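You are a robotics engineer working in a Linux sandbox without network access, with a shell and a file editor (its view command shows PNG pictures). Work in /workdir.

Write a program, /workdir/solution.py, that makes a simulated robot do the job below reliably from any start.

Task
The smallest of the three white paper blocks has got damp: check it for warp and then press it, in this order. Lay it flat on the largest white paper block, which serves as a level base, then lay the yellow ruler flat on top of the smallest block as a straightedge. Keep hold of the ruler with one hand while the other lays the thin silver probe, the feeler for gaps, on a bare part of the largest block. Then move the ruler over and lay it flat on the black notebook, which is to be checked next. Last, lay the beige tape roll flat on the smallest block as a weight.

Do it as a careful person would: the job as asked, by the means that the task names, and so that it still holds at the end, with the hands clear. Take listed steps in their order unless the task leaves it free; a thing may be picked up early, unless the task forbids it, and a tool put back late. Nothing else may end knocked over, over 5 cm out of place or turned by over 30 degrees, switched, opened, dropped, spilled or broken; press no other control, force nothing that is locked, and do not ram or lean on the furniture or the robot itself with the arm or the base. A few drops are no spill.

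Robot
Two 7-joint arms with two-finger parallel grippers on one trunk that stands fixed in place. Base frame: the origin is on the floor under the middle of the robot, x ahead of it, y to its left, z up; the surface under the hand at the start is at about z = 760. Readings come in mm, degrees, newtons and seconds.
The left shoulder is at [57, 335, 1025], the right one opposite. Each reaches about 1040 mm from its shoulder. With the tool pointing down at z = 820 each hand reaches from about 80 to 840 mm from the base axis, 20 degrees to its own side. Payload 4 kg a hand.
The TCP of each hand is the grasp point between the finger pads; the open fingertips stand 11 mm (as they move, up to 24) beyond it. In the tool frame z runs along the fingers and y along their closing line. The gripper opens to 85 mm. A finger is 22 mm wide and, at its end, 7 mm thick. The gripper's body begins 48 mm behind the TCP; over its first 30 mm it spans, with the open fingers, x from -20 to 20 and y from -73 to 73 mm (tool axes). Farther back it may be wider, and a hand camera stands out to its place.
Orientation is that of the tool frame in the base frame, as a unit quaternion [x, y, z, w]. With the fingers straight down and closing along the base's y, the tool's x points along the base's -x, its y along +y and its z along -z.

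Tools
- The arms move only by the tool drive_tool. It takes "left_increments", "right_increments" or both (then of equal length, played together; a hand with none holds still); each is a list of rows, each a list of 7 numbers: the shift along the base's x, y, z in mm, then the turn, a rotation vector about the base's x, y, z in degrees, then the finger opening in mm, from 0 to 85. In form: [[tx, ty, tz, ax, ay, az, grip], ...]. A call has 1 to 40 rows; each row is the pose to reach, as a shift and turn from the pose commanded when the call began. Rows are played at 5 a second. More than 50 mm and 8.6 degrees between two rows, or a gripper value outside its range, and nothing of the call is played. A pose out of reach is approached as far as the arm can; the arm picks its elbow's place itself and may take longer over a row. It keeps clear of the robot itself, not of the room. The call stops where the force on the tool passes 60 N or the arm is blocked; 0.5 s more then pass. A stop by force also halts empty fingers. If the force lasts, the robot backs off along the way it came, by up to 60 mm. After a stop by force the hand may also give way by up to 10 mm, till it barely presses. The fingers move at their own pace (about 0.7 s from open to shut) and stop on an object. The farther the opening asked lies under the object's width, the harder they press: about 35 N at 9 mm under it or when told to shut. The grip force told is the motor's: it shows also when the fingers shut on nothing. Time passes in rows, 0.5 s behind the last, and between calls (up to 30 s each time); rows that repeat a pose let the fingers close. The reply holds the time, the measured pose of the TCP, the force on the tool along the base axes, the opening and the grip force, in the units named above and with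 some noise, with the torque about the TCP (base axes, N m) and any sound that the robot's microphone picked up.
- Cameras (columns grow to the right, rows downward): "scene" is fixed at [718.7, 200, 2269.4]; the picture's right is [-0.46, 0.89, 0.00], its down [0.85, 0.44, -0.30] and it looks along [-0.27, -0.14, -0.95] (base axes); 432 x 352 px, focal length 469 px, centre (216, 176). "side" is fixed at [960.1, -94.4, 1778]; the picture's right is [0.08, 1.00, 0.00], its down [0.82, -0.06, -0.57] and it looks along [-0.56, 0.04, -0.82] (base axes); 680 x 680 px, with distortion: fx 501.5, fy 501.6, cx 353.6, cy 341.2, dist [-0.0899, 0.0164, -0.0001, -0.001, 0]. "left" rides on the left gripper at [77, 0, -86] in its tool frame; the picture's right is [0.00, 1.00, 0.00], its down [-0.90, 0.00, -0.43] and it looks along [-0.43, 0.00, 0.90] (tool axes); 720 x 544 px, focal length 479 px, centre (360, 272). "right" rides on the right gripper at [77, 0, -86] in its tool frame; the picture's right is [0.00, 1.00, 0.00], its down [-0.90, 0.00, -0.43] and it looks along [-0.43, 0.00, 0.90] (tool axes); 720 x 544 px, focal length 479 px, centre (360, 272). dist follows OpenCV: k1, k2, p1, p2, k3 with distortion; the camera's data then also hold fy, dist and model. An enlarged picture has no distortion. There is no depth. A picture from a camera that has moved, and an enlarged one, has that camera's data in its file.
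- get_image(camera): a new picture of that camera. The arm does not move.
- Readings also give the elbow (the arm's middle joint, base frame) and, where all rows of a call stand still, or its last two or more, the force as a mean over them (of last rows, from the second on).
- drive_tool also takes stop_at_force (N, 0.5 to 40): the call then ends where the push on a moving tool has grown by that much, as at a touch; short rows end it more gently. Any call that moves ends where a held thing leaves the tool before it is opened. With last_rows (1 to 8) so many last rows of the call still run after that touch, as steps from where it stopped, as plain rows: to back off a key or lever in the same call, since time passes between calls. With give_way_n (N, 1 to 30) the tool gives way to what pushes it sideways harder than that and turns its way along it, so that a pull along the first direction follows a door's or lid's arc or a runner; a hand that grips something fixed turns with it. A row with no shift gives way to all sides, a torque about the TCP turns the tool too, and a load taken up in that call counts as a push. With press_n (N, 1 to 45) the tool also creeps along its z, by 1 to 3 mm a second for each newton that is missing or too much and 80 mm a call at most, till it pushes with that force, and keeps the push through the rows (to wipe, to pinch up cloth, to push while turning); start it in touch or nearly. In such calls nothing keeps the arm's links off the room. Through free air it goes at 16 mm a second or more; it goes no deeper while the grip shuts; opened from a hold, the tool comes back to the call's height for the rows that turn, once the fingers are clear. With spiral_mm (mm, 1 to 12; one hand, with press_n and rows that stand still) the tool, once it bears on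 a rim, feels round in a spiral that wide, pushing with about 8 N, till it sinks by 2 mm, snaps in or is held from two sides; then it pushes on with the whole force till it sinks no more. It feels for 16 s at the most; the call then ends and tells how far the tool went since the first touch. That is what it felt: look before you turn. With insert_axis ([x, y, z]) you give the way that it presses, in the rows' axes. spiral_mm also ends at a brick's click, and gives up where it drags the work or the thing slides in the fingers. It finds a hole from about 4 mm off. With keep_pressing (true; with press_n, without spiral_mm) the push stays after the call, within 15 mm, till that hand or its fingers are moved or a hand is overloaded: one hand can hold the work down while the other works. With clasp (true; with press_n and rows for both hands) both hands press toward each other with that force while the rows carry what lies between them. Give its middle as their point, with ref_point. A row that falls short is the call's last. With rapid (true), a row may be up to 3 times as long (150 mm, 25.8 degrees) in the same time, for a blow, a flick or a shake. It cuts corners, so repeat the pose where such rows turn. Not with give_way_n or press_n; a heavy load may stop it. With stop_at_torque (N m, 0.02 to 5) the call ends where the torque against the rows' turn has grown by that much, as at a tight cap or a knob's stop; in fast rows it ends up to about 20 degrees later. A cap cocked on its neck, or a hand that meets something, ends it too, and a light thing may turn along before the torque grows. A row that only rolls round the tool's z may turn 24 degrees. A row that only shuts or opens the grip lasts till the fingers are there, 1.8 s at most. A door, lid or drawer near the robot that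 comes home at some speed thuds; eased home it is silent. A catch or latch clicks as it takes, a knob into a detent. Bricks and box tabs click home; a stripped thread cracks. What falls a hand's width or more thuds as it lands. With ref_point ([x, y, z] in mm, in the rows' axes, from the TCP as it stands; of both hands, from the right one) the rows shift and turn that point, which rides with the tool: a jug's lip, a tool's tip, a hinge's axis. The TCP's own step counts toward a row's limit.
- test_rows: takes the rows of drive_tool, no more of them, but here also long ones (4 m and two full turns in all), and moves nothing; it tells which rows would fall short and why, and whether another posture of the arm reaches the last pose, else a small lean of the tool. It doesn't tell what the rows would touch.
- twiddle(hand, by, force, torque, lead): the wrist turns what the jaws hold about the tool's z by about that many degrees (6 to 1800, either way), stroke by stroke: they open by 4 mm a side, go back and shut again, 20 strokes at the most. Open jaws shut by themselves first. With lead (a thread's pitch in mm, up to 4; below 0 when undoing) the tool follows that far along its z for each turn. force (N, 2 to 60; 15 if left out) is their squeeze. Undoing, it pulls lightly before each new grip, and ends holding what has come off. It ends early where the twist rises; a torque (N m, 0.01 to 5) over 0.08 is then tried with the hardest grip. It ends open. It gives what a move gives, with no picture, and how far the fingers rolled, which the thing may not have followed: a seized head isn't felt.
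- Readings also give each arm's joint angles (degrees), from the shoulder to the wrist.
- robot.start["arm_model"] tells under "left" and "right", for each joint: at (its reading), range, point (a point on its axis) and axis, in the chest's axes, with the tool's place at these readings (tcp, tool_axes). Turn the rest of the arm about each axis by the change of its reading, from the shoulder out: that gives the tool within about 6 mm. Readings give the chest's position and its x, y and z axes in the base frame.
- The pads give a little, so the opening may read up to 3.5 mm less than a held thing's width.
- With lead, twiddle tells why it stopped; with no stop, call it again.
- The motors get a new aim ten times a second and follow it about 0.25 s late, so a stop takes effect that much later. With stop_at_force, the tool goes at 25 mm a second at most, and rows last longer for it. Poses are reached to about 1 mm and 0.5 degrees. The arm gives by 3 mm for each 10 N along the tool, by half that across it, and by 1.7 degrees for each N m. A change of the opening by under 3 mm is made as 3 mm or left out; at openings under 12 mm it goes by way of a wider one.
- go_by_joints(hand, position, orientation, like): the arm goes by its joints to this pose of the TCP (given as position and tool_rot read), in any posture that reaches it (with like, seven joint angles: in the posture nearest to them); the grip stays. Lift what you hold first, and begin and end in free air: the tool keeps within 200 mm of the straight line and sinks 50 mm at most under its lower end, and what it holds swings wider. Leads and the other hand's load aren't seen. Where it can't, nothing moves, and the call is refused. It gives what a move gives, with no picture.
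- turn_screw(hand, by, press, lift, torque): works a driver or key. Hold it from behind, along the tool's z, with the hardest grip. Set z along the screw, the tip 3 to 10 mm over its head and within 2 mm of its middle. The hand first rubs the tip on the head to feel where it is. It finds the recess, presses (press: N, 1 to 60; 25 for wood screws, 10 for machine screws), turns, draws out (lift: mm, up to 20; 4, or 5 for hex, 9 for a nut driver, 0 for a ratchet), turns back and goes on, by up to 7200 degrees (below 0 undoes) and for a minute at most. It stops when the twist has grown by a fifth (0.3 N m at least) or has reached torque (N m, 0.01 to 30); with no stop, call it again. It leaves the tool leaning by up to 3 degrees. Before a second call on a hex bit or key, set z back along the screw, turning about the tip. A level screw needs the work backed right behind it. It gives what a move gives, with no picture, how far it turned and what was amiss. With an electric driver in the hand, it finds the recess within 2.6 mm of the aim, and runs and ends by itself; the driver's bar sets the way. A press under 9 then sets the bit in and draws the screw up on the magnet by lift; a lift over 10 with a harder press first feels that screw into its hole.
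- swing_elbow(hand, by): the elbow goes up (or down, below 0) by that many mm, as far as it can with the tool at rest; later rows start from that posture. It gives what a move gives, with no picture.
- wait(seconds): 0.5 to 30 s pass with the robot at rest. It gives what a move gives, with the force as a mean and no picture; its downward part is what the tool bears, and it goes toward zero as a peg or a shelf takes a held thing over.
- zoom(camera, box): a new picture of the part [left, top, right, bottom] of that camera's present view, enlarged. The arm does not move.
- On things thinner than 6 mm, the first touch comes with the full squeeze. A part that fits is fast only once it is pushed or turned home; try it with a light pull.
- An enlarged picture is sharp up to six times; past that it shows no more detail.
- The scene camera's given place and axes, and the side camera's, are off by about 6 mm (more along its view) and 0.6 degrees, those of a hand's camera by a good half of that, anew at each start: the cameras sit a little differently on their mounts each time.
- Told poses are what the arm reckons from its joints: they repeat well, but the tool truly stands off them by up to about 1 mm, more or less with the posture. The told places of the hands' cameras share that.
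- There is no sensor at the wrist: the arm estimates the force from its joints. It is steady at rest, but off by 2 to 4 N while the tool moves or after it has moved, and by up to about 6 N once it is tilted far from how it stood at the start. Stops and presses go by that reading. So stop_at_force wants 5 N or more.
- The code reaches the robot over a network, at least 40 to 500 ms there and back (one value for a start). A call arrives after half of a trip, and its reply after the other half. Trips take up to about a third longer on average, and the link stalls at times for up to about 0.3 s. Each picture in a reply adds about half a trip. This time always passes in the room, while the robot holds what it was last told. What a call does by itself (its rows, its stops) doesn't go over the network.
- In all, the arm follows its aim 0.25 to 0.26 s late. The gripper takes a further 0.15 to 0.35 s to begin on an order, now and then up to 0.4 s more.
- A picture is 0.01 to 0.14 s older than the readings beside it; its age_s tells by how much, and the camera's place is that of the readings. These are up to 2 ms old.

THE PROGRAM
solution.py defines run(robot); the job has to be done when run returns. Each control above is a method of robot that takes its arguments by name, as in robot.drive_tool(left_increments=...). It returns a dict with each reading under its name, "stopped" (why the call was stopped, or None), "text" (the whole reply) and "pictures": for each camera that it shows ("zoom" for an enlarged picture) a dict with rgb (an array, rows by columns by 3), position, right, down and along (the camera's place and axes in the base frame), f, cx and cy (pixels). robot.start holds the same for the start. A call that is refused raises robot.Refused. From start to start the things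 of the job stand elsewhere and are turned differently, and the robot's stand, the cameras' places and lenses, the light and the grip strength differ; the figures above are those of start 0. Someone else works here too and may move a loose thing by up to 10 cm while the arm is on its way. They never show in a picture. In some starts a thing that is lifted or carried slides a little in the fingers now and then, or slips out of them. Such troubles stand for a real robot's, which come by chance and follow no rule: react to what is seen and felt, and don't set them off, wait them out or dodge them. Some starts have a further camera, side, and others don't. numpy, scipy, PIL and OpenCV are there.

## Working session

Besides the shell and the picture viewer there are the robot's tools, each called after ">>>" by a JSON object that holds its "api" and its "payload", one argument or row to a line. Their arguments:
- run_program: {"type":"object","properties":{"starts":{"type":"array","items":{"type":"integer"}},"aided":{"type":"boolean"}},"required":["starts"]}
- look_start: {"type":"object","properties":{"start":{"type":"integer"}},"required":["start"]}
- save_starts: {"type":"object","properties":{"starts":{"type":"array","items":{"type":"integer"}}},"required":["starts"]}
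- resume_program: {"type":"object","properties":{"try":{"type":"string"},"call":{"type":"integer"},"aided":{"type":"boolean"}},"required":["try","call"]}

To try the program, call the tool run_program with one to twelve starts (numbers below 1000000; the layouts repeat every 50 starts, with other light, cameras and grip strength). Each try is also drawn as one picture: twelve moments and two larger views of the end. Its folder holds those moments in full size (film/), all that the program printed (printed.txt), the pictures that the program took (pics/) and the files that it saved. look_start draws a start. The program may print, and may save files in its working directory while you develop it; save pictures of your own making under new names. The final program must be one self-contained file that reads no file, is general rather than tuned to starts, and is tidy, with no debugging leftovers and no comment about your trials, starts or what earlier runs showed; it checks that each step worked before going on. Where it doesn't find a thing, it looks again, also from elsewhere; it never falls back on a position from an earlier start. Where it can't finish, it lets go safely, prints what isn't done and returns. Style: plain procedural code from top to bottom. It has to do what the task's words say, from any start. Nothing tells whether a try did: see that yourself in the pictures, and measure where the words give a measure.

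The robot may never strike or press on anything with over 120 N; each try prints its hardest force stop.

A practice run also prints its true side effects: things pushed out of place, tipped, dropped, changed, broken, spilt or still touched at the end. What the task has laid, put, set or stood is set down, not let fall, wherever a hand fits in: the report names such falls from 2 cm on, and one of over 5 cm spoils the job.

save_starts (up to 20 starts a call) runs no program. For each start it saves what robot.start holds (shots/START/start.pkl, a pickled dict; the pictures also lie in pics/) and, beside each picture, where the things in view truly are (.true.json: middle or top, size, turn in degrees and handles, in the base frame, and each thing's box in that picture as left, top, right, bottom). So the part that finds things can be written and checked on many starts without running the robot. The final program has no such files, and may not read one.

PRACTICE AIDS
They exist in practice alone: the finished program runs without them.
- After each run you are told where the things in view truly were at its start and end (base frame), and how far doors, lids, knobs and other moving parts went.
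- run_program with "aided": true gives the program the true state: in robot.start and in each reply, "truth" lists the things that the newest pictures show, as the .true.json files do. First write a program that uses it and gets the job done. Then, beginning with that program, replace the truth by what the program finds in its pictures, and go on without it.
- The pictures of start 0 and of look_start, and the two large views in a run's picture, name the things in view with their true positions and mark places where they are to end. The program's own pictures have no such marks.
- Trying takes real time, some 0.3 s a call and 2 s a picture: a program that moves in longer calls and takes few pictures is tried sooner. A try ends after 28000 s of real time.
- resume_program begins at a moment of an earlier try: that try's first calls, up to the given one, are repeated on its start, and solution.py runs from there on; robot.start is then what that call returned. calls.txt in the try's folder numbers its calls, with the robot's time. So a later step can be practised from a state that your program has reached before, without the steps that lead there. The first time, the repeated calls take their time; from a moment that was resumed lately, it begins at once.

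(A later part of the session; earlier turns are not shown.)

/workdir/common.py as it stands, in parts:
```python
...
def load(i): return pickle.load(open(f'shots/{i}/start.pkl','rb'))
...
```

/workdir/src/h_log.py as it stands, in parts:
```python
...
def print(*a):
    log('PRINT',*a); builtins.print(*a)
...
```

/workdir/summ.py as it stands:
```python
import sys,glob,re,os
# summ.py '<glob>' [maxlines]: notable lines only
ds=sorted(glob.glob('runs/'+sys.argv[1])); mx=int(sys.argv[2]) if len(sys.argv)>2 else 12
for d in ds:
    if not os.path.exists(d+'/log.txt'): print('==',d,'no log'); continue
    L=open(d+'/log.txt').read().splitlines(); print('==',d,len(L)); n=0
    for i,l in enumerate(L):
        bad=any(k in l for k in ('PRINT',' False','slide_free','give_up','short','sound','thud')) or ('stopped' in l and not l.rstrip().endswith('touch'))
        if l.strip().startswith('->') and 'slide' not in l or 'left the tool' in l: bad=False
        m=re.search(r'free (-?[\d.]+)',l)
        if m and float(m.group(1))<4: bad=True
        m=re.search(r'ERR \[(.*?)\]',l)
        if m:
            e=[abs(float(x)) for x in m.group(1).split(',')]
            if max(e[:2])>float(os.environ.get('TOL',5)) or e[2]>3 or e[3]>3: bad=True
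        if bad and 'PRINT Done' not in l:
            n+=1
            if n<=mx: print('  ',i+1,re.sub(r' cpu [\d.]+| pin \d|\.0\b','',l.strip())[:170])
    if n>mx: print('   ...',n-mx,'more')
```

>>> {"api": "run_program", "payload": {
  "starts": [121,122,123,124,125,126],
  "aided": true
}}

```text
start 121: the program ran to its end; ended at 485 s after 257 calls; force stops 0; side effects: none; picture: runs/022_start121/film.png
truly, at the start (base frame, mm): postcard block middle [437.0, -184.0, 765.0], turned 100.0 degrees; large paper block middle [480.0, 50.0, 765.0], turned -90.0 degrees; ruler middle [560.0, 350.0, 761.0], turned -90.0 degrees; stirring probe middle [554.0, -258.0, 764.0], turned -102.0 degrees; notebook middle [441.0, 348.0, 766.0], turned 165.0 degrees; masking tape middle [412.0, -378.0, 772.0], turned 140.0 degrees; quinacridone gold half pan middle [698.0, 210.0, 765.0], turned 12.0 degrees; naphthol red half pan middle [708.0, 180.0, 765.0], turned -92.0 degrees; alizarin crimson half pan middle [708.0, 159.0, 765.0], turned -91.0 degrees; ultramarine blue half pan middle [707.0, 132.0, 765.0], turned -84.0 degrees; french ultramarine half pan middle [703.0, 108.0, 765.0], turned -84.0 degrees; quinacridone red half pan middle [717.0, 199.0, 765.0], turned -98.0 degrees; quinacridone burnt orange half pan middle [714.0, 225.0, 765.0], turned -56.0 degrees; quinacridone gold tube middle [684.0, 56.0, 766.0], turned 3.0 degrees; sap green half pan middle [705.0, 88.0, 765.0], turned -92.0 degrees; burnt sienna tube middle [678.0, -238.0, 768.0], turned -94.0 degrees
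truly, at the end (base frame, mm): postcard block middle [477.0, 91.0, 775.0], turned 91.0 degrees; large paper block middle [480.0, 50.0, 765.0], turned -90.0 degrees; ruler middle [439.0, 353.0, 774.0], turned -105.0 degrees; stirring probe middle [480.0, -46.0, 773.0], turned 0.0 degrees; notebook middle [441.0, 348.0, 766.0], turned 165.0 degrees; masking tape middle [477.0, 91.0, 792.0], turned 140.0 degrees; watercolor block middle [695.0, 450.0, 765.0], turned -87.0 degrees; sponge middle [665.0, 605.0, 776.0]; fine marker middle [684.0, -347.0, 765.0], turned -96.0 degrees; pencil middle [710.0, -420.0, 764.0], turned 6.0 degrees; cerulean blue tube middle [684.0, -275.0, 768.0], turned -87.0 degrees; marker cap middle [734.0, -352.0, 765.0], turned -96.0 degrees; burnt sienna tube middle [678.0, -238.0, 768.0], turned -94.0 degrees; cerulean blue tube cap middle [721.0, -273.0, 770.0], turned -87.0 degrees; arylide yellow deep half pan middle [717.0, 266.0, 765.0], turned 4.0 degrees; burnt sienna tube cap middle [715.0, -240.0, 770.0], turned -94.0 degrees
truly, parts that move: palette tin lid turns from 0 (shut) to 182 (open) degrees: 182 at the start, 182 to 182 on the way, 182 at the end
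The probe is not in the right hand.
The ruler is not in the left hand.
The probe is not in the right hand.
The ruler is not in the left hand.
The ruler is not in the left hand.
The probe is not in the right hand.
The probe is not in the right hand.
The ruler is not in the left hand.
The ruler is not in the left hand.
Done.

start 122: the program ran to its end; ended at 219 s after 122 calls; force stops 0; side effects: needle on the floor; drawer ruler on the floor; needle was dropped, not set down; drawer ruler was dropped, not set down; ruler was let fall 80 cm into its place; stirring probe was let fall 75 cm into its place; picture: runs/022_start122/film.png
truly, at the start (base frame, mm): postcard block middle [482.0, -247.0, 765.0], turned 95.0 degrees; large paper block middle [530.0, 50.0, 765.0], turned -90.0 degrees; ruler middle [610.0, 350.0, 761.0], turned -90.0 degrees; stirring probe middle [659.0, -134.0, 764.0], turned 77.0 degrees; notebook middle [541.0, 613.0, 766.0], turned -88.0 degrees; masking tape middle [484.0, -458.0, 772.0], turned -138.0 degrees; burnt sienna tube middle [728.0, -238.0, 768.0], turned -94.0 degrees; arylide yellow deep half pan middle [767.0, 267.0, 765.0], turned 4.0 degrees; quinacridone gold half pan middle [748.0, 210.0, 765.0], turned 12.0 degrees; palette tin middle [730.0, -120.0, 767.0], turned -90.0 degrees; cerulean blue tube middle [734.0, -275.0, 768.0], turned -87.0 degrees; watercolor block middle [745.0, 450.0, 765.0], turned -87.0 degrees; quinacridone burnt orange half pan middle [764.0, 225.0, 765.0], turned -55.0 degrees; quinacridone red half pan middle [766.0, 200.0, 765.0], turned -98.0 degrees; naphthol red half pan middle [758.0, 180.0, 765.0], turned -92.0 degrees; burnt sienna tube cap middle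 [765.0, -240.0, 770.0], turned -94.0 degrees
truly, at the end (base frame, mm): postcard block middle [531.0, 90.0, 775.0], turned 92.0 degrees; large paper block middle [530.0, 50.0, 765.0], turned -90.0 degrees; ruler middle [269.0, 402.0, 1.0], turned -42.0 degrees; stirring probe middle [310.0, -731.0, 3.0], turned -139.0 degrees; notebook middle [541.0, 613.0, 766.0], turned -88.0 degrees; masking tape middle [484.0, -458.0, 772.0], turned -138.0 degrees; sponge middle [715.0, 605.0, 776.0]; watercolor block middle [745.0, 450.0, 765.0], turned -87.0 degrees; fine marker middle [734.0, -347.0, 765.0], turned -96.0 degrees; pencil middle [760.0, -420.0, 764.0], turned 6.0 degrees; cerulean blue tube middle [734.0, -275.0, 768.0], turned -87.0 degrees; burnt sienna tube middle [728.0, -238.0, 768.0], turned -94.0 degrees; marker cap middle [784.0, -351.0, 765.0], turned -96.0 degrees; cerulean blue tube cap middle [771.0, -273.0, 770.0], turned -87.0 degrees; arylide yellow deep half pan middle [767.0, 267.0, 765.0], turned 4.0 degrees; burnt sienna tube cap middle [765.0, -240.0, 770.0], turned -94.0 degrees
truly, parts that move: palette tin lid turns from 0 (shut) to 182 (open) degrees: 182 at the start, 182 to 182 on the way, 182 at the end
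The probe is not in the right hand.
The ruler is not in the left hand.
The probe is not in the right hand.
The ruler is not in the left hand.
Stopped: the ruler is not to be found. Not done: hold the ruler on it and lay the probe; lay the ruler on the notebook; lay the tape on the small block.

start 123: the program ran to its end; ended at 199 s after 117 calls; force stops 0; side effects: needle on the floor; drawer ruler on the floor; drawer ruler was dropped, not set down; needle was dropped, not set down; stirring probe was let fall 72 cm into its place; picture: runs/022_start123/film.png
truly, at the start (base frame, mm): postcard block middle [504.0, -194.0, 765.0], turned 66.0 degrees; large paper block middle [530.0, 50.0, 765.0], turned -90.0 degrees; ruler middle [610.0, 350.0, 761.0], turned -90.0 degrees; stirring probe middle [626.0, -178.0, 764.0], turned -67.0 degrees; notebook middle [483.0, 327.0, 766.0], turned 2.0 degrees; masking tape middle [495.0, -415.0, 772.0], turned -68.0 degrees; burnt sienna tube middle [728.0, -238.0, 768.0], turned -94.0 degrees; cerulean blue tube middle [734.0, -275.0, 768.0], turned -87.0 degrees; palette tin middle [730.0, -120.0, 767.0], turned -90.0 degrees; burnt sienna tube cap middle [765.0, -240.0, 770.0], turned -94.0 degrees; fine marker middle [734.0, -347.0, 765.0], turned -96.0 degrees; cerulean blue tube cap middle [771.0, -273.0, 770.0], turned -87.0 degrees; marker cap middle [784.0, -351.0, 765.0], turned -96.0 degrees; palette tin lid middle [803.0, -120.0, 766.0], turned to 182.0 degrees (shut 0.0, open 182.0); pencil middle [760.0, -420.0, 764.0], turned 6.0 degrees; quinacridone gold half pan middle [748.0, 210.0, 765.0], turned 12.0 degrees
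truly, at the end (base frame, mm): postcard block middle [529.0, 93.0, 775.0], turned 88.0 degrees; large paper block middle [530.0, 50.0, 765.0], turned -90.0 degrees; ruler middle [-115.0, 963.0, 1.0], turned 14.0 degrees; stirring probe middle [389.0, -539.0, 3.0], turned -63.0 degrees; notebook middle [483.0, 327.0, 766.0], turned 2.0 degrees; masking tape middle [495.0, -415.0, 772.0], turned -68.0 degrees; sponge middle [715.0, 605.0, 776.0]; watercolor block middle [745.0, 450.0, 765.0], turned -87.0 degrees; fine marker middle [734.0, -347.0, 765.0], turned -96.0 degrees; pencil middle [760.0, -420.0, 764.0], turned 6.0 degrees; cerulean blue tube middle [734.0, -275.0, 768.0], turned -87.0 degrees; burnt sienna tube middle [728.0, -238.0, 768.0], turned -94.0 degrees; marker cap middle [784.0, -351.0, 765.0], turned -96.0 degrees; cerulean blue tube cap middle [771.0, -273.0, 770.0], turned -87.0 degrees; arylide yellow deep half pan middle [767.0, 267.0, 765.0], turned 4.0 degrees; burnt sienna tube cap middle [765.0, -240.0, 770.0], turned -94.0 degrees
truly, parts that move: palette tin lid turns from 0 (shut) to 182 (open) degrees: 182 at the start, 182 to 182 on the way, 182 at the end
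The probe is not in the right hand.
The ruler is not in the left hand.
The probe is not in the right hand.
The ruler is not in the left hand.
Stopped: the ruler is not to be found. Not done: hold the ruler on it and lay the probe; lay the ruler on the notebook; lay the tape on the small block.

start 124: the program ran to its end; ended at 411 s after 264 calls; force stops 0; side effects: none; picture: runs/022_start124/film.png
truly, at the start (base frame, mm): postcard block middle [472.0, -131.0, 765.0], turned -51.0 degrees; large paper block middle [461.0, 84.0, 765.0], turned 172.0 degrees; ruler middle [560.0, 350.0, 761.0], turned -90.0 degrees; stirring probe middle [539.0, -449.0, 764.0], turned -117.0 degrees; notebook middle [453.0, 399.0, 766.0], turned -176.0 degrees; masking tape middle [411.0, -399.0, 772.0], turned -58.0 degrees; quinacridone gold half pan middle [698.0, 210.0, 765.0], turned 12.0 degrees; naphthol red half pan middle [708.0, 180.0, 765.0], turned -92.0 degrees; quinacridone burnt orange half pan middle [714.0, 225.0, 765.0], turned -56.0 degrees; quinacridone red half pan middle [717.0, 199.0, 765.0], turned -98.0 degrees; alizarin crimson half pan middle [708.0, 159.0, 765.0], turned -91.0 degrees; arylide yellow deep half pan middle [717.0, 266.0, 765.0], turned 4.0 degrees; ultramarine blue half pan middle [707.0, 132.0, 765.0], turned -84.0 degrees; french ultramarine half pan middle [703.0, 108.0, 765.0], turned -84.0 degrees; quinacridone gold tube middle [684.0, 56.0, 766.0], turned 3.0 degrees; sap green half pan middle [705.0, 88.0, 765.0], turned -92.0 degrees
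truly, at the end (base frame, mm): postcard block middle [510.0, 73.0, 775.0], turned -99.0 degrees; large paper block middle [461.0, 84.0, 765.0], turned 172.0 degrees; ruler middle [453.0, 397.0, 774.0], turned -86.0 degrees; stirring probe middle [365.0, 99.0, 773.0], turned -98.0 degrees; notebook middle [453.0, 399.0, 766.0], turned -176.0 degrees; masking tape middle [508.0, 72.0, 792.0], turned -50.0 degrees; watercolor block middle [695.0, 450.0, 765.0], turned -87.0 degrees; sponge middle [665.0, 605.0, 776.0]; fine marker middle [684.0, -347.0, 765.0], turned -96.0 degrees; pencil middle [710.0, -420.0, 764.0], turned 6.0 degrees; cerulean blue tube middle [684.0, -275.0, 768.0], turned -87.0 degrees; marker cap middle [734.0, -352.0, 765.0], turned -96.0 degrees; burnt sienna tube middle [678.0, -238.0, 768.0], turned -94.0 degrees; cerulean blue tube cap middle [721.0, -273.0, 770.0], turned -87.0 degrees; arylide yellow deep half pan middle [717.0, 266.0, 765.0], turned 4.0 degrees; burnt sienna tube cap middle [715.0, -240.0, 770.0], turned -94.0 degrees
truly, parts that move: palette tin lid turns from 0 (shut) to 182 (open) degrees: 182 at the start, 182 to 182 on the way, 182 at the end; scale tare button slides from 0 (shut) to 2 (open) mm: -0 at the start, -0 to -0 on the way, -0 at the end
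The probe is not in the right hand.
The ruler is not in the left hand.
The probe is not in the right hand.
The ruler is not in the left hand.
The ruler is not in the left hand.
The ruler is not in the left hand.
The notebook is not under the ruler as it should be.
The ruler is not in the left hand.
The notebook is not under the ruler as it should be.
The tape is not in the right hand.
The tape is not in the right hand.
Done.

start 125: the program ran to its end; ended at 310 s after 172 calls; force stops 0; side effects: none; picture: runs/022_start125/film.png
truly, at the start (base frame, mm): postcard block middle [475.0, -264.0, 765.0], turned 74.0 degrees; large paper block middle [511.0, 73.0, 765.0], turned -166.0 degrees; ruler middle [623.0, 364.0, 761.0], turned -86.0 degrees; stirring probe middle [571.0, -315.0, 764.0], turned 83.0 degrees; notebook middle [467.0, 371.0, 766.0], turned 2.0 degrees; masking tape middle [471.0, -436.0, 772.0], turned -94.0 degrees; fine marker middle [734.0, -297.0, 765.0], turned -96.0 degrees; cerulean blue tube middle [734.0, -225.0, 768.0], turned -87.0 degrees; burnt sienna tube middle [728.0, -188.0, 768.0], turned -94.0 degrees; burnt sienna tube cap middle [765.0, -190.0, 770.0], turned -94.0 degrees; cerulean blue tube cap middle [771.0, -223.0, 770.0], turned -87.0 degrees; pencil middle [760.0, -370.0, 764.0], turned 6.0 degrees; marker cap middle [784.0, -301.0, 765.0], turned -96.0 degrees; palette tin middle [730.0, -70.0, 767.0], turned -90.0 degrees; quinacridone gold tube middle [734.0, 106.0, 766.0], turned 3.0 degrees; french ultramarine half pan middle [753.0, 158.0, 765.0], turned -84.0 degrees
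truly, at the end (base frame, mm): postcard block middle [558.0, 88.0, 775.0], turned 103.0 degrees; large paper block middle [511.0, 73.0, 765.0], turned -166.0 degrees; ruler middle [470.0, 371.0, 774.0], turned -88.0 degrees; stirring probe middle [409.0, 57.0, 773.0], turned 106.0 degrees; notebook middle [467.0, 371.0, 766.0], turned 2.0 degrees; masking tape middle [557.0, 86.0, 792.0], turned -93.0 degrees; watercolor block middle [745.0, 500.0, 765.0], turned -87.0 degrees; pencil middle [760.0, -370.0, 764.0], turned 6.0 degrees; fine marker middle [734.0, -297.0, 765.0], turned -96.0 degrees; sponge middle [715.0, 655.0, 776.0]; arylide yellow deep half pan middle [767.0, 317.0, 765.0], turned 4.0 degrees; quinacridone gold half pan middle [748.0, 260.0, 765.0], turned 12.0 degrees; quinacridone burnt orange half pan middle [764.0, 275.0, 765.0], turned -55.0 degrees; cerulean blue tube middle [734.0, -225.0, 768.0], turned -87.0 degrees; marker cap middle [784.0, -301.0, 765.0], turned -96.0 degrees; quinacridone red half pan middle [766.0, 250.0, 765.0], turned -98.0 degrees
truly, parts that move: palette tin lid turns from 0 (shut) to 182 (open) degrees: 182 at the start, 182 to 182 on the way, 182 at the end
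The probe is not in the right hand.
The ruler is not in the left hand.
The probe is not in the right hand.
The ruler is not in the left hand.
The ruler is not in the left hand.
Done.

start 126: the program ran to its end; ended at 534 s after 305 calls; force stops 0; side effects: needle on the floor; drawer ruler on the floor; drawer ruler was dropped, not set down; needle was dropped, not set down; ruler was let fall 78 cm into its place; stirring probe was let fall 74 cm into its place; picture: runs/022_start126/film.png
truly, at the start (base frame, mm): postcard block middle [520.0, -200.0, 765.0], turned -90.0 degrees; large paper block middle [496.0, 39.0, 765.0], turned 98.0 degrees; ruler middle [610.0, 350.0, 761.0], turned -90.0 degrees; stirring probe middle [635.0, -234.0, 764.0], turned 115.0 degrees; notebook middle [503.0, 371.0, 766.0], turned -6.0 degrees; masking tape middle [520.0, -423.0, 772.0], turned -49.0 degrees; quinacridone gold half pan middle [748.0, 210.0, 765.0], turned 12.0 degrees; naphthol red half pan middle [758.0, 180.0, 765.0], turned -92.0 degrees; alizarin crimson half pan middle [758.0, 159.0, 765.0], turned -91.0 degrees; ultramarine blue half pan middle [757.0, 132.0, 765.0], turned -84.0 degrees; quinacridone burnt orange half pan middle [764.0, 225.0, 765.0], turned -55.0 degrees; quinacridone red half pan middle [766.0, 200.0, 765.0], turned -98.0 degrees; quinacridone gold tube middle [734.0, 56.0, 766.0], turned 3.0 degrees; french ultramarine half pan middle [753.0, 108.0, 765.0], turned -84.0 degrees; burnt sienna tube middle [728.0, -238.0, 768.0], turned -94.0 degrees; cerulean blue tube middle [734.0, -275.0, 768.0], turned -87.0 degrees
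truly, at the end (base frame, mm): postcard block middle [489.0, 78.0, 775.0], turned -83.0 degrees; large paper block middle [496.0, 39.0, 765.0], turned 98.0 degrees; ruler middle [184.0, 503.0, 1.0], turned -104.0 degrees; stirring probe middle [381.0, -434.0, 3.0], turned 65.0 degrees; notebook middle [502.0, 371.0, 766.0], turned -6.0 degrees; masking tape middle [520.0, -423.0, 772.0], turned -49.0 degrees; sponge middle [715.0, 605.0, 776.0]; watercolor block middle [745.0, 450.0, 765.0], turned -87.0 degrees; fine marker middle [734.0, -347.0, 765.0], turned -96.0 degrees; pencil middle [760.0, -420.0, 764.0], turned 6.0 degrees; cerulean blue tube middle [734.0, -275.0, 768.0], turned -87.0 degrees; burnt sienna tube middle [728.0, -238.0, 768.0], turned -94.0 degrees; marker cap middle [784.0, -351.0, 765.0], turned -96.0 degrees; cerulean blue tube cap middle [771.0, -273.0, 770.0], turned -87.0 degrees; arylide yellow deep half pan middle [767.0, 267.0, 765.0], turned 4.0 degrees; burnt sienna tube cap middle [765.0, -240.0, 770.0], turned -94.0 degrees
truly, parts that move: palette tin lid turns from 0 (shut) to 182 (open) degrees: 182 at the start, 182 to 182 on the way, 182 at the end
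The probe is not in the right hand.
The ruler is not in the left hand.
The probe is not in the right hand.
The ruler is not in the left hand.
The ruler is not in the left hand.
The ruler is not in the left hand.
Stopped: the ruler is not to be found. Not done: hold the ruler on it and lay the probe; lay the ruler on the notebook; lay the tape on the small block.
```

```bash
cd /workdir && for s in 121 122 123 124 125 126; do echo == $s; grep -B7 "PRINT DROP" runs/022_start$s/log.txt | grep -E "park|lay_on|DROP|shift_load" | cut -c1-170; done
```

```text
== 121
    41 t92.1 park |r [539.6, -330.1, 820.3] y-101 F[0.8, 1.8, -0.3] g6.5 j61 
PRINT DROP probe 0.33 [529.0, -351.0, 763.0] -101.0 tilt 90
    53 t111.0 park |l [516.6, 450.0, 818.5] y90 F[0.6, -0.7, -0.9] g34.0 j79 
PRINT DROP ruler 0.73 [516.0, 474.0, 772.0] -90.0 tilt 4
    67 t137.3 park |r [510.4, -463.8, 819.9] y-101 F[-0.4, 0.7, -1.8] g7.2 j77 
PRINT DROP probe 0.7 [529.0, -488.0, 763.0] -99.0 tilt 90
    179 t333.6 lay_on |l [470.3, 158.0, 819.1] y19 F[1.5, -0.2, -1.3] g34.0 j102 
PRINT DROP ruler2 0.24 [469.0, 157.0, 781.0] -162.0 tilt 0
== 122
    41 t84.2 park |r [562.9, -277.3, 820.1] y-103 F[1.0, 0.2, 0.1] g6.4 j53 
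PRINT DROP probe 0.33 [570.0, -256.0, 763.0] 77.0 tilt 30
    53 t101.2 park |l [442.1, 386.8, 819.3] y90 F[0.9, -0.5, 0.1] g33.9 j71 
PRINT DROP ruler 0.73 [442.0, 387.0, 768.0] -90.0 tilt 2
    78 t140.1 park |l [387.2, 399.3, 819.1] y90 F[0.2, -0.7, 0.3] g33.9 j72 
PRINT DROP ruler 0.89 [269.0, 402.0, 1.0] -42.0 tilt 0
== 123
    42 t82.3 park |r [538.8, -277.1, 820.6] y-66 F[-1.0, -1.1, -0.5] g5.9 j82 
PRINT DROP probe 0.33 [542.0, -300.0, 763.0] -66.0 tilt 90
    54 t98.6 park |l [441.7, 474.7, 818.8] y90 F[1.4, -0.5, -4.0] g33.9 j83 
PRINT DROP ruler 0.73 [442.0, 473.0, 772.0] -90.0 tilt 4
    68 t119.7 park |r [425.7, -448.7, 820.5] y-66 F[-0.4, 1.7, 0.0] g7.3 j102 
PRINT DROP probe 0.7 [434.0, -468.0, 763.0] -67.0 tilt 90
PRINT DROP ruler 0.89 [-115.0, 963.0, 1.0] 14.0 tilt 180
== 124
    42 t85.5 park |r [532.9, -458.6, 819.6] y-116 F[0.9, -0.3, 0.0] g6.4 j58 
PRINT DROP probe 0.33 [521.0, -480.0, 763.0] -115.0 tilt 30
    62 t122.1 park |l [434.0, 473.0, 819.4] y90 F[0.3, -0.8, -0.7] g34.0 j80 
PRINT DROP ruler 0.73 [435.0, 477.0, 774.0] -90.0 tilt 0
    76 t143.7 park |r [509.0, -502.4, 820.0] y-115 F[-1.7, 2.2, 0.1] g7.2 j66 
PRINT DROP probe 0.7 [508.0, -527.0, 763.0] -114.0 tilt 150
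    90 t162.5 park |l [385.9, 515.2, 819.5] y90 F[0.4, 0.4, 0.6] g34.0 j88 
PRINT DROP ruler 0.89 [386.0, 517.0, 773.0] -90.0 tilt 4
    149 t250.8 lay_on |l [480.1, 201.3, 818.9] y88 F[-0.6, -1.4, -0.5] g34.0 j50 
PRINT DROP ruler2 0.27 [481.0, 202.0, 780.0] -92.0 tilt 2
    167 t276.6 shift_load |l [421.9, 484.4, 819.1] y95 F[0.0, 0.1, -0.2] g33.6 j82 
PRINT DROP ruler2 0.7 [422.0, 486.0, 774.0] -85.0 tilt 0
    227 t357.4 lay_on |r [427.4, -261.7, 835.2] y-40 F[-0.1, -2.7, -0.4] g16.8 j95 
PRINT DROP tape 0.43 [455.0, -236.0, 772.0] -44.0 tilt 0
    241 t376.4 lay_on |r [449.1, -129.4, 835.9] y-40 F[-2.8, 0.5, -4.3] g19.2 j81 
PRINT DROP tape 0.46 [476.0, -101.0, 772.0] -50.0 tilt 0
== 125
    42 t95.2 park |r [483.4, -419.5, 820.3] y-97 F[0.3, 0.8, -1.8] g6.4 j73 
PRINT DROP probe 0.45 [485.0, -400.0, 789.0] 86.0 tilt 32
PRINT DROP probe 0.12 [470.0, -412.0, 786.0] 90.0 tilt 80
    80 t154.6 park |l [418.5, 491.1, 819.6] y92 F[-0.3, -1.6, -0.3] g33.9 j87 
PRINT DROP ruler 0.55 [419.0, 490.0, 773.0] -88.0 tilt 4
    105 t198.4 lay_on |l [482.1, 327.2, 818.9] y98 F[-2.1, 2.0, 0.1] g33.6 j60 
PRINT DROP ruler 0.46 [485.0, 305.0, 778.0] -83.0 tilt 1
== 126
    50 t98.1 park |r [544.8, -307.7, 820.0] y-65 F[0.8, 1.4, 0.6] g7.1 j88 
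PRINT DROP probe 0.33 [536.0, -286.0, 763.0] 114.0 tilt 30
    70 t133.8 park |l [448.3, 473.5, 818.5] y91 F[3.4, 0.7, 1.0] g34.0 j82 
PRINT DROP ruler 0.73 [449.0, 474.0, 774.0] -89.0 tilt 0
    84 t155.5 park |r [427.7, -454.8, 819.2] y-66 F[1.1, 1.0, 0.1] g7.1 j104 
PRINT DROP probe 0.7 [413.0, -436.0, 763.0] 114.0 tilt 150
PRINT DROP ruler 0.89 [184.0, 503.0, 1.0] -104.0 tilt 0
```

View /workdir/runs/022_start123/film.png

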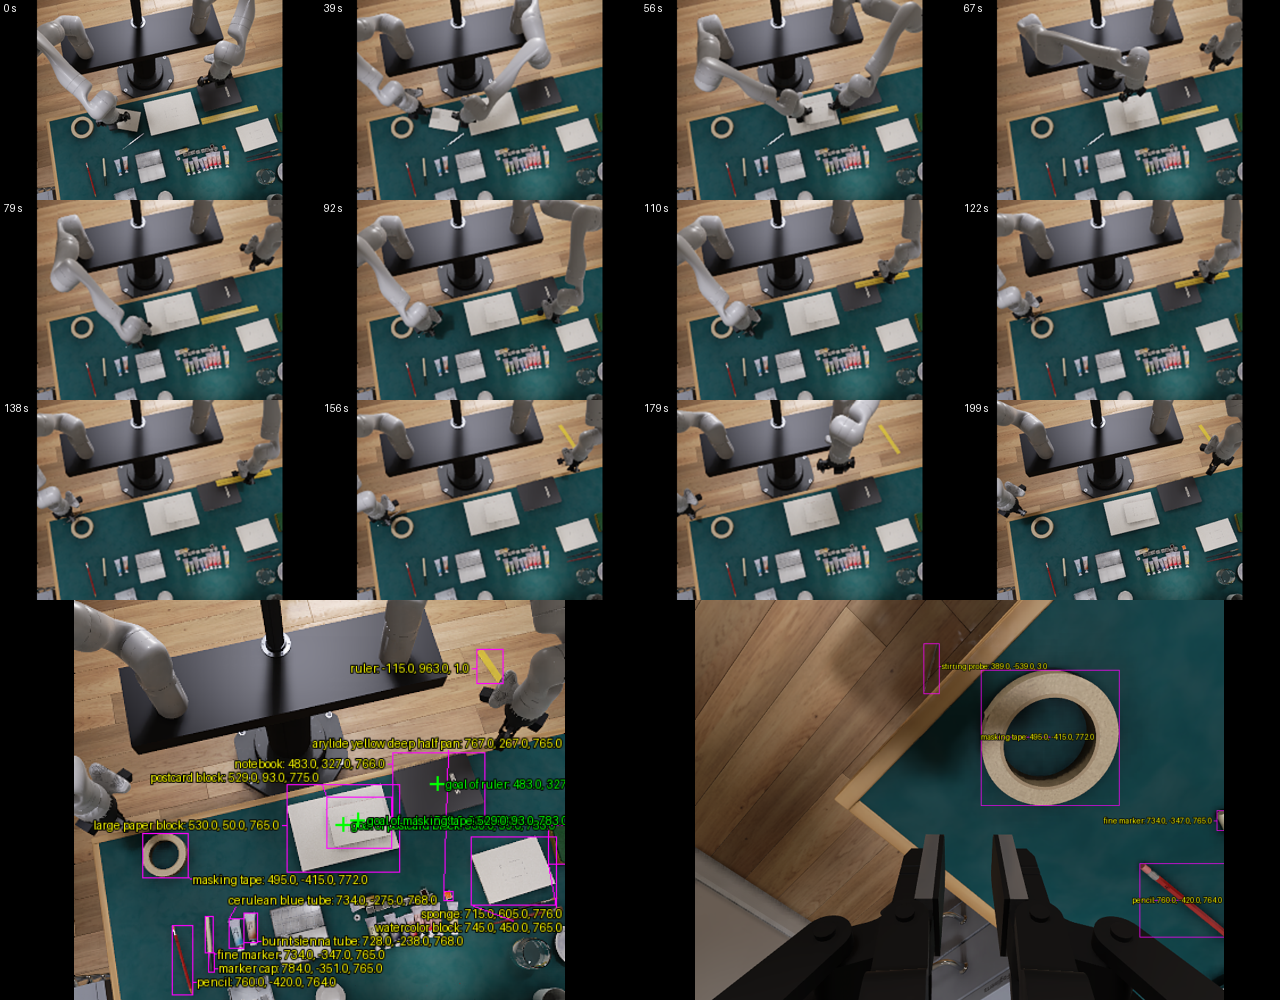

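```bash
cd /workdir && export OMP_NUM_THREADS=1 && cat > t_mat.py <<'EOF'
import glob,pickle,numpy as np,cv2,re
seen=set()
for d in sorted(glob.glob('runs/0[12]*'),reverse=True):
    s=int(d.split('start')[1])%50
    if s in seen: continue
    try: m,mat=pickle.load(open(d+'/cal.pkl','rb'))
    except Exception as e: continue
    seen.add(s)
    xs,ys=np.nonzero(mat); col=lambda y:(np.nonzero(mat[:,int(y+780)])[0][[0,-1]]+150).tolist() if mat[:,int(y+780)].any() else None
    row=lambda x:(np.nonzero(mat[int(x-150)])[0][[0,-1]]-780).tolist() if mat[int(x-150)].any() else None
    print(s,d[5:],'x at y=-400',col(-400),'y=0',col(0),'y=450',col(450),'y at x=500',row(500),'x=600',row(600))
EOF
timeout 200 python3 t_mat.py | sort -n; cat v/key.log
```

```text
0 018_start100 x at y=-400 [326, 849] y=0 [326, 849] y=450 [327, 849] y at x=500 [-579, 859] x=600 [-578, 859]
1 019_start101 x at y=-400 [370, 849] y=0 [372, 849] y=450 [375, 849] y at x=500 [-566, 859] x=600 [-567, 859]
2 019_start102 x at y=-400 [327, 810] y=0 [325, 849] y=450 [324, 849] y at x=500 [-523, 859] x=600 [-523, 859]
3 019_start103 x at y=-400 [426, 849] y=0 [423, 849] y=450 [421, 849] y at x=500 [-525, 859] x=600 [-525, 859]
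4 019_start104 x at y=-400 [425, 849] y=0 [425, 849] y=450 [428, 849] y at x=500 [-573, 859] x=600 [-573, 859]
5 019_start105 x at y=-400 [377, 849] y=0 [376, 849] y=450 [375, 849] y at x=500 [-579, 859] x=600 [-579, 859]
6 019_start106 x at y=-400 [373, 849] y=0 [374, 849] y=450 [375, 849] y at x=500 [-626, 826] x=600 [-627, 826]
7 019_start107 x at y=-400 [323, 849] y=0 [324, 849] y=450 [326, 849] y at x=500 [-568, 859] x=600 [-568, 859]
8 021_start108 x at y=-400 [429, 849] y=0 [427, 849] y=450 [428, 849] y at x=500 [-632, 816] x=600 [-633, 816]
9 019_start109 x at y=-400 [371, 849] y=0 [372, 849] y=450 [374, 849] y at x=500 [-576, 859] x=600 [-576, 859]
10 019_start110 x at y=-400 [376, 849] y=0 [374, 849] y=450 [374, 849] y at x=500 [-520, 859] x=600 [-519, 859]
11 020_start111 x at y=-400 [376, 849] y=0 [374, 849] y=450 [374, 849] y at x=500 [-577, 859] x=600 [-577, 859]
12 020_start112 x at y=-400 [380, 849] y=0 [378, 849] y=450 [375, 849] y at x=500 [-570, 859] x=600 [-570, 859]
13 020_start113 x at y=-400 [328, 849] y=0 [326, 849] y=450 [325, 849] y at x=500 [-573, 859] x=600 [-573, 859]
14 020_start114 x at y=-400 [375, 849] y=0 [374, 849] y=450 [374, 849] y at x=500 [-574, 859] x=600 [-574, 859]
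15 020_start115 x at y=-400 [331, 809] y=0 [324, 849] y=450 [324, 849] y at x=500 [-523, 859] x=600 [-523, 859]
16 020_start116 x at y=-400 [378, 849] y=0 [374, 849] y=450 [374, 849] y at x=500 [-526, 859] x=600 [-527, 859]
17 020_start117 x at y=-400 [375, 849] y=0 [375, 849] y=450 [376, 849] y at x=500 [-571, 859] x=600 [-572, 859]
18 020_start118 x at y=-400 [324, 849] y=0 [323, 849] y=450 [323, 849] y at x=500 [-577, 859] x=600 [-577, 859]
19 020_start119 x at y=-400 [376, 849] y=0 [375, 849] y=450 [377, 849] y at x=500 [-624, 824] x=600 [-624, 824]
20 021_start70 x at y=-400 [324, 849] y=0 [324, 849] y=450 [323, 849] y at x=500 [-570, 859] x=600 [-571, 859]
21 022_start121 x at y=-400 [375, 849] y=0 [377, 849] y=450 [378, 849] y at x=500 [-575, 859] x=600 [-576, 859]
22 022_start122 x at y=-400 [428, 849] y=0 [425, 849] y=450 [425, 849] y at x=500 [-582, 847] x=600 [-581, 850]
23 022_start123 x at y=-400 [426, 849] y=0 [423, 849] y=450 [425, 849] y at x=500 [-569, 848] x=600 [-569, 850]
24 022_start124 x at y=-400 [373, 849] y=0 [373, 849] y=450 [376, 849] y at x=500 [-575, 859] x=600 [-575, 859]
25 022_start125 x at y=-400 [422, 849] y=0 [421, 849] y=450 [422, 849] y at x=500 [-530, 859] x=600 [-530, 859]
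26 022_start126 x at y=-400 [425, 849] y=0 [423, 849] y=450 [424, 849] y at x=500 [-569, 850] x=600 [-569, 859]
27 018_start77 x at y=-400 [377, 849] y=0 [374, 849] y=450 [376, 849] y at x=500 [-579, 859] x=600 [-579, 859]
28 018_start78 x at y=-400 [424, 849] y=0 [423, 849] y=450 [425, 849] y at x=500 [-569, 859] x=600 [-569, 859]
29 018_start79 x at y=-400 [327, 849] y=0 [326, 849] y=450 [327, 849] y at x=500 [-619, 823] x=600 [-619, 823]
412
```

```bash
cd /workdir && export OMP_NUM_THREADS=1 && python3 summ.py '022_start12[14]' 30; cat > t_key2.py <<'EOF'
import pickle,numpy as np
O=pickle.load(open('v/key.pkl','rb')); print(len(O))
K={'now':lambda e,s,a,w,p:a*a*min(s,.8),'s(2-s)':lambda e,s,a,w,p:a*a*s*(2-s),'+0.1s':lambda e,s,a,w,p:a*a*(min(s,.8)+.1*s),'sqrt':lambda e,s,a,w,p:a*a*s**.5,'s':lambda e,s,a,w,p:a*a*s}
for k,f in K.items():
    bad=[(o[0][5:],o[1],o[2]) for o in O if min(c[0] for c in o[4])<7 and max(o[4],key=lambda c:f(*c))[0]>8]
    print(k,len(bad),bad)
EOF
python3 t_key2.py
```

```text
== runs/022_start121 505
   22 grip small block mid [0. 0.] turn 0 open None free 1
   76 PRINT The probe is not in the right hand.
   78 PRINT DROP probe 0.33 [529, -351, 763] -101 tilt 90
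   100 PRINT The ruler is not in the left hand.
   102 PRINT DROP ruler 0.73 [516, 474, 772] -90 tilt 4
   128 PRINT The probe is not in the right hand.
   130 PRINT DROP probe 0.7 [529, -488, 763] -99 tilt 90
   176 PRINT The ruler is not in the left hand.
   204 PRINT The ruler is not in the left hand.
   246 PRINT The probe is not in the right hand.
   278 PRINT The probe is not in the right hand.
   348 PRINT The ruler is not in the left hand.
   350 PRINT DROP ruler2 0.24 [469, 157, 781] -162 tilt 0
   376 PRINT The ruler is not in the left hand.
   383 slide_free left ruler
   384 196 t361.9 slide_free |l [467.1, 176.6, 848.5] y113 F[0.1, 0.2, -0.1] g0 j27
   391 201 t372.7 slide_free |l [471.3, 211.5, 794.7] y114 F[-0.2, -1.5, 2.2] g0 j28
   393 202 t374.3 slide_free |l [470.8, 212.2, 847.8] y114 F[0.9, 0.3, -0.6] g0 j31
   394 -> slide_free True
   399 slide_free left ruler
   400 205 t384.7 slide_free |l [466.8, 199.8, 848.7] y111 F[-0.2, -0.4, 0.2] g0 j33
   406 210 t397.5 slide_free |l [527.1, 221.9, 793.7] y111 F[-1.8, -1.6, 8.1] g0 j36
   408 211 t399.1 slide_free |l [526.4, 222.8, 845.2] y111 F[-0.5, 0, -1.7] g0 j38
   410 -> slide_free True
   419 confirm ruler True [525.3, 221.8, 20.3, 766.1] ERR [-5.7, -2.2, 0.3, -0.5] seen 0.62 agree 1.00 worst 0.98 at [525, 222, 20, 766]
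   423 confirm ruler True [525.3, 221.8, 20.3, 766.2] ERR [-5.7, -2.2, 0.3, -0.4] seen 0.15 agree 1.00 worst 1.00 at [525, 222, 20, 766]
   462 confirm tape False [412.4, -377.3, 0, 760] ERR [-22.6, 73.7, 0, 0.4] seen 0.71 agree 0.14 worst 0.00 at [409, -381, 0, 760]
== runs/022_start124 526
   79 PRINT The probe is not in the right hand.
   81 PRINT DROP probe 0.33 [521, -480, 763] -115 tilt 30
   83 slide_free left ruler
   84 46 t91.3 slide_free |l [557.9, 348.5, 848.8] y-0 F[0.6, 0.7, 0.2] g0 j144
   89 50 t100.9 slide_free |l [582.2, 348.2, 786.6] y0 F[-2.6, -0.8, 7.5] g0 j143
   91 51 t102.6 slide_free |l [582.9, 348.2, 844.9] y-0 F[-0.3, -0.3, -1.8] g0 j146
   92 -> slide_free True
   101 confirm ruler True [582.7, 344.9, 89.7, 760] ERR [-0.3, -5.1, -0.3, 0.4] seen 0.75 agree 1.00 worst 1.00 at [583, 345, 90, 760]
   105 confirm ruler True [582.4, 344.9, 89.7, 760] ERR [-0.6, -5.1, -0.3, 0.4] seen 0.23 agree 1.00 worst 1.00 at [582, 345, 90, 760]
   116 PRINT The ruler is not in the left hand.
   118 PRINT DROP ruler 0.73 [435, 477, 774] -90 tilt 0
   144 PRINT The probe is not in the right hand.
   146 PRINT DROP probe 0.7 [508, -527, 763] -114 tilt 150
   171 PRINT The ruler is not in the left hand.
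   173 PRINT DROP ruler 0.89 [386, 517, 773] -90 tilt 4
   251 confirm probe True [370.1, 119.8, -94.9, 770] ERR [2.1, -1, 3.1, 0.6] seen 0.36 agree 0.88 worst 0.74 at [370, 120, -95, 770]
   260 PRINT The ruler is not in the left hand.
   288 PRINT The ruler is not in the left hand.
   290 PRINT DROP ruler2 0.27 [481, 202, 780] -92 tilt 2
   316 confirm notebook False [449.2, 396.3, 94.4, 760] ERR [-3.8, -2.7, 0.4, 0] seen 0.30 agree 0.64 worst 0.35 at [446, 396, 94, 760]
   317 PRINT The notebook is not under the ruler as it should be.
   322 recognise notebook False [449.2, 396.3, 94.4, 760] ERR [-3.8, -2.7, 0.4, 0] seen 0.08 agree 1.00 worst 1.00 at [455, 397, 95, 760]
   328 PRINT The ruler is not in the left hand.
   330 PRINT DROP ruler2 0.7 [422, 486, 774] -85 tilt 0
   360 confirm notebook False [449.2, 398, 94.6, 760] ERR [-3.8, -1, 0.6, 0] seen 0.31 agree 0.64 worst 0.37 at [453, 398, 94, 760]
   361 PRINT The notebook is not under the ruler as it should be.
   366 recognise notebook False [449.2, 398, 94.6, 760] ERR [-3.8, -1, 0.6, 0] seen 0.08 agree 1.00 worst 1.00 at [422, 394, 95, 760]
   370 recognise notebook False [449.2, 398, 94.6, 760] ERR [-3.8, -1, 0.6, 0] seen 0.15 agree 1.00 worst 1.00 at [454, 396, 94, 760]
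   374 recognise notebook False [449.2, 398, 94.6, 760] ERR [-3.8, -1, 0.6, 0] seen 0.15 agree 1.00 worst 1.00 at [454, 396, 94, 760]
   378 recognise notebook False [449.2, 398, 94.6, 760] ERR [-3.8, -1, 0.6, 0] seen 0.25 agree 1.00 worst 1.00 at [449, 397, 94, 760]
   ... 8 more
412
now 37 [('015_start65', 22, 'small block'), ('015_start65', 30, 'notebook'), ('015_start66', 27, 'notebook'), ('015_start67', 21, 'notebook'), ('015_start68', 54, 'small block'), ('015_start68', 56, 'small block'), ('015_start68', 57, 'small block'), ('015_start68', 60, 'small block'), ('015_start68', 61, 'small block'), ('015_start68', 62, 'small block'), ('015_start68', 63, 'small block'), ('015_start68', 64, 'small block'), ('015_start69', 21, 'notebook'), ('015_start69', 33, 'small block'), ('015_start69', 34, 'small block'), ('015_start71', 16, 'small block'), ('015_start71', 34, 'small block'), ('016_start59', 20, 'small block'), ('016_start59', 21, 'small block'), ('016_start59', 22, 'small block'), ('016_start59', 23, 'small block'), ('016_start59', 30, 'notebook'), ('016_start59', 63, 'small block'), ('016_start59', 64, 'small block'), ('016_start69', 21, 'notebook'), ('016_start73', 23, 'notebook'), ('016_start73', 37, 'small block'), ('016_start73', 38, 'small block'), ('016_start74', 29, 'notebook'), ('016_start74', 41, 'small block'), ('016_start74', 42, 'small block'), ('018_start75', 29, 'notebook'), ('018_start75', 34, 'notebook'), ('018_start78', 27, 'notebook'), ('019_start108', 26, 'notebook'), ('020_start117', 31, 'notebook'), ('021_start120', 17, 'ruler')]
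s(2-s) 35 [('015_start65', 22, 'small block'), ('015_start65', 30, 'notebook'), ('015_start66', 27, 'notebook'), ('015_start67', 21, 'notebook'), ('015_start68', 54, 'small block'), ('015_start68', 56, 'small block'), ('015_start68', 57, 'small block'), ('015_start68', 60, 'small block'), ('015_start68', 62, 'small block'), ('015_start68', 63, 'small block'), ('015_start68', 64, 'small block'), ('015_start69', 21, 'notebook'), ('015_start69', 33, 'small block'), ('015_start69', 34, 'small block'), ('015_start71', 16, 'small block'), ('015_start71', 34, 'small block'), ('016_start59', 20, 'small block'), ('016_start59', 21, 'small block'), ('016_start59', 22, 'small block'), ('016_start59', 23, 'small block'), ('016_start59', 30, 'notebook'), ('016_start59', 63, 'small block'), ('016_start59', 64, 'small block'), ('016_start69', 21, 'notebook'), ('016_start73', 23, 'notebook'), ('016_start73', 37, 'small block'), ('016_start73', 38, 'small block'), ('016_start74', 29, 'notebook'), ('016_start74', 41, 'small block'), ('016_start74', 42, 'small block'), ('018_start75', 29, 'notebook'), ('018_start75', 34, 'notebook'), ('018_start78', 27, 'notebook'), ('019_start108', 26, 'notebook'), ('020_start117', 31, 'notebook')]
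+0.1s 36 [('015_start65', 22, 'small block'), ('015_start65', 30, 'notebook'), ('015_start66', 27, 'notebook'), ('015_start67', 21, 'notebook'), ('015_start68', 54, 'small block'), ('015_start68', 56, 'small block'), ('015_start68', 57, 'small block'), ('015_start68', 60, 'small block'), ('015_start68', 61, 'small block'), ('015_start68', 62, 'small block'), ('015_start68', 63, 'small block'), ('015_start68', 64, 'small block'), ('015_start69', 21, 'notebook'), ('015_start69', 33, 'small block'), ('015_start69', 34, 'small block'), ('015_start71', 16, 'small block'), ('015_start71', 34, 'small block'), ('016_start59', 20, 'small block'), ('016_start59', 21, 'small block'), ('016_start59', 22, 'small block'), ('016_start59', 23, 'small block'), ('016_start59', 30, 'notebook'), ('016_start59', 63, 'small block'), ('016_start59', 64, 'small block'), ('016_start69', 21, 'notebook'), ('016_start73', 23, 'notebook'), ('016_start73', 37, 'small block'), ('016_start73', 38, 'small block'), ('016_start74', 29, 'notebook'), ('016_start74', 41, 'small block'), ('016_start74', 42, 'small block'), ('018_start75', 29, 'notebook'), ('018_start75', 34, 'notebook'), ('018_start78', 27, 'notebook'), ('019_start108', 26, 'notebook'), ('020_start117', 31, 'notebook')]
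sqrt 33 [('015_start65', 22, 'small block'), ('015_start65', 30, 'notebook'), ('015_start66', 27, 'notebook'), ('015_start67', 21, 'notebook'), ('015_start68', 54, 'small block'), ('015_start68', 56, 'small block'), ('015_start68', 57, 'small block'), ('015_start68', 60, 'small block'), ('015_start68', 62, 'small block'), ('015_start68', 63, 'small block'), ('015_start69', 21, 'notebook'), ('015_start69', 33, 'small block'), ('015_start69', 34, 'small block'), ('015_start71', 16, 'small block'), ('016_start59', 20, 'small block'), ('016_start59', 21, 'small block'), ('016_start59', 22, 'small block'), ('016_start59', 23, 'small block'), ('016_start59', 30, 'notebook'), ('016_start59', 63, 'small block'), ('016_start59', 64, 'small block'), ('016_start69', 21, 'notebook'), ('016_start73', 23, 'notebook'), ('016_start73', 37, 'small block'), ('016_start73', 38, 'small block'), ('016_start74', 29, 'notebook'), ('016_start74', 41, 'small block'), ('016_start74', 42, 'small block'), ('018_start75', 29, 'notebook'), ('018_start75', 34, 'notebook'), ('018_start78', 27, 'notebook'), ('019_start108', 26, 'notebook'), ('020_start117', 31, 'notebook')]
s 36 [('015_start65', 22, 'small block'), ('015_start65', 30, 'notebook'), ('015_start66', 27, 'notebook'), ('015_start67', 21, 'notebook'), ('015_start68', 54, 'small block'), ('015_start68', 56, 'small block'), ('015_start68', 57, 'small block'), ('015_start68', 60, 'small block'), ('015_start68', 61, 'small block'), ('015_start68', 62, 'small block'), ('015_start68', 63, 'small block'), ('015_start68', 64, 'small block'), ('015_start69', 21, 'notebook'), ('015_start69', 33, 'small block'), ('015_start69', 34, 'small block'), ('015_start71', 16, 'small block'), ('015_start71', 34, 'small block'), ('016_start59', 20, 'small block'),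 ('016_start59', 21, 'small block'), ('016_start59', 22, 'small block'), ('016_start59', 23, 'small block'), ('016_start59', 30, 'notebook'), ('016_start59', 63, 'small block'), ('016_start59', 64, 'small block'), ('016_start69', 21, 'notebook'), ('016_start73', 23, 'notebook'), ('016_start73', 37, 'small block'), ('016_start73', 38, 'small block'), ('016_start74', 29, 'notebook'), ('016_start74', 41, 'small block'), ('016_start74', 42, 'small block'), ('018_start75', 29, 'notebook'), ('018_start75', 34, 'notebook'), ('018_start78', 27, 'notebook'), ('019_start108', 26, 'notebook'), ('020_start117', 31, 'notebook')]
```

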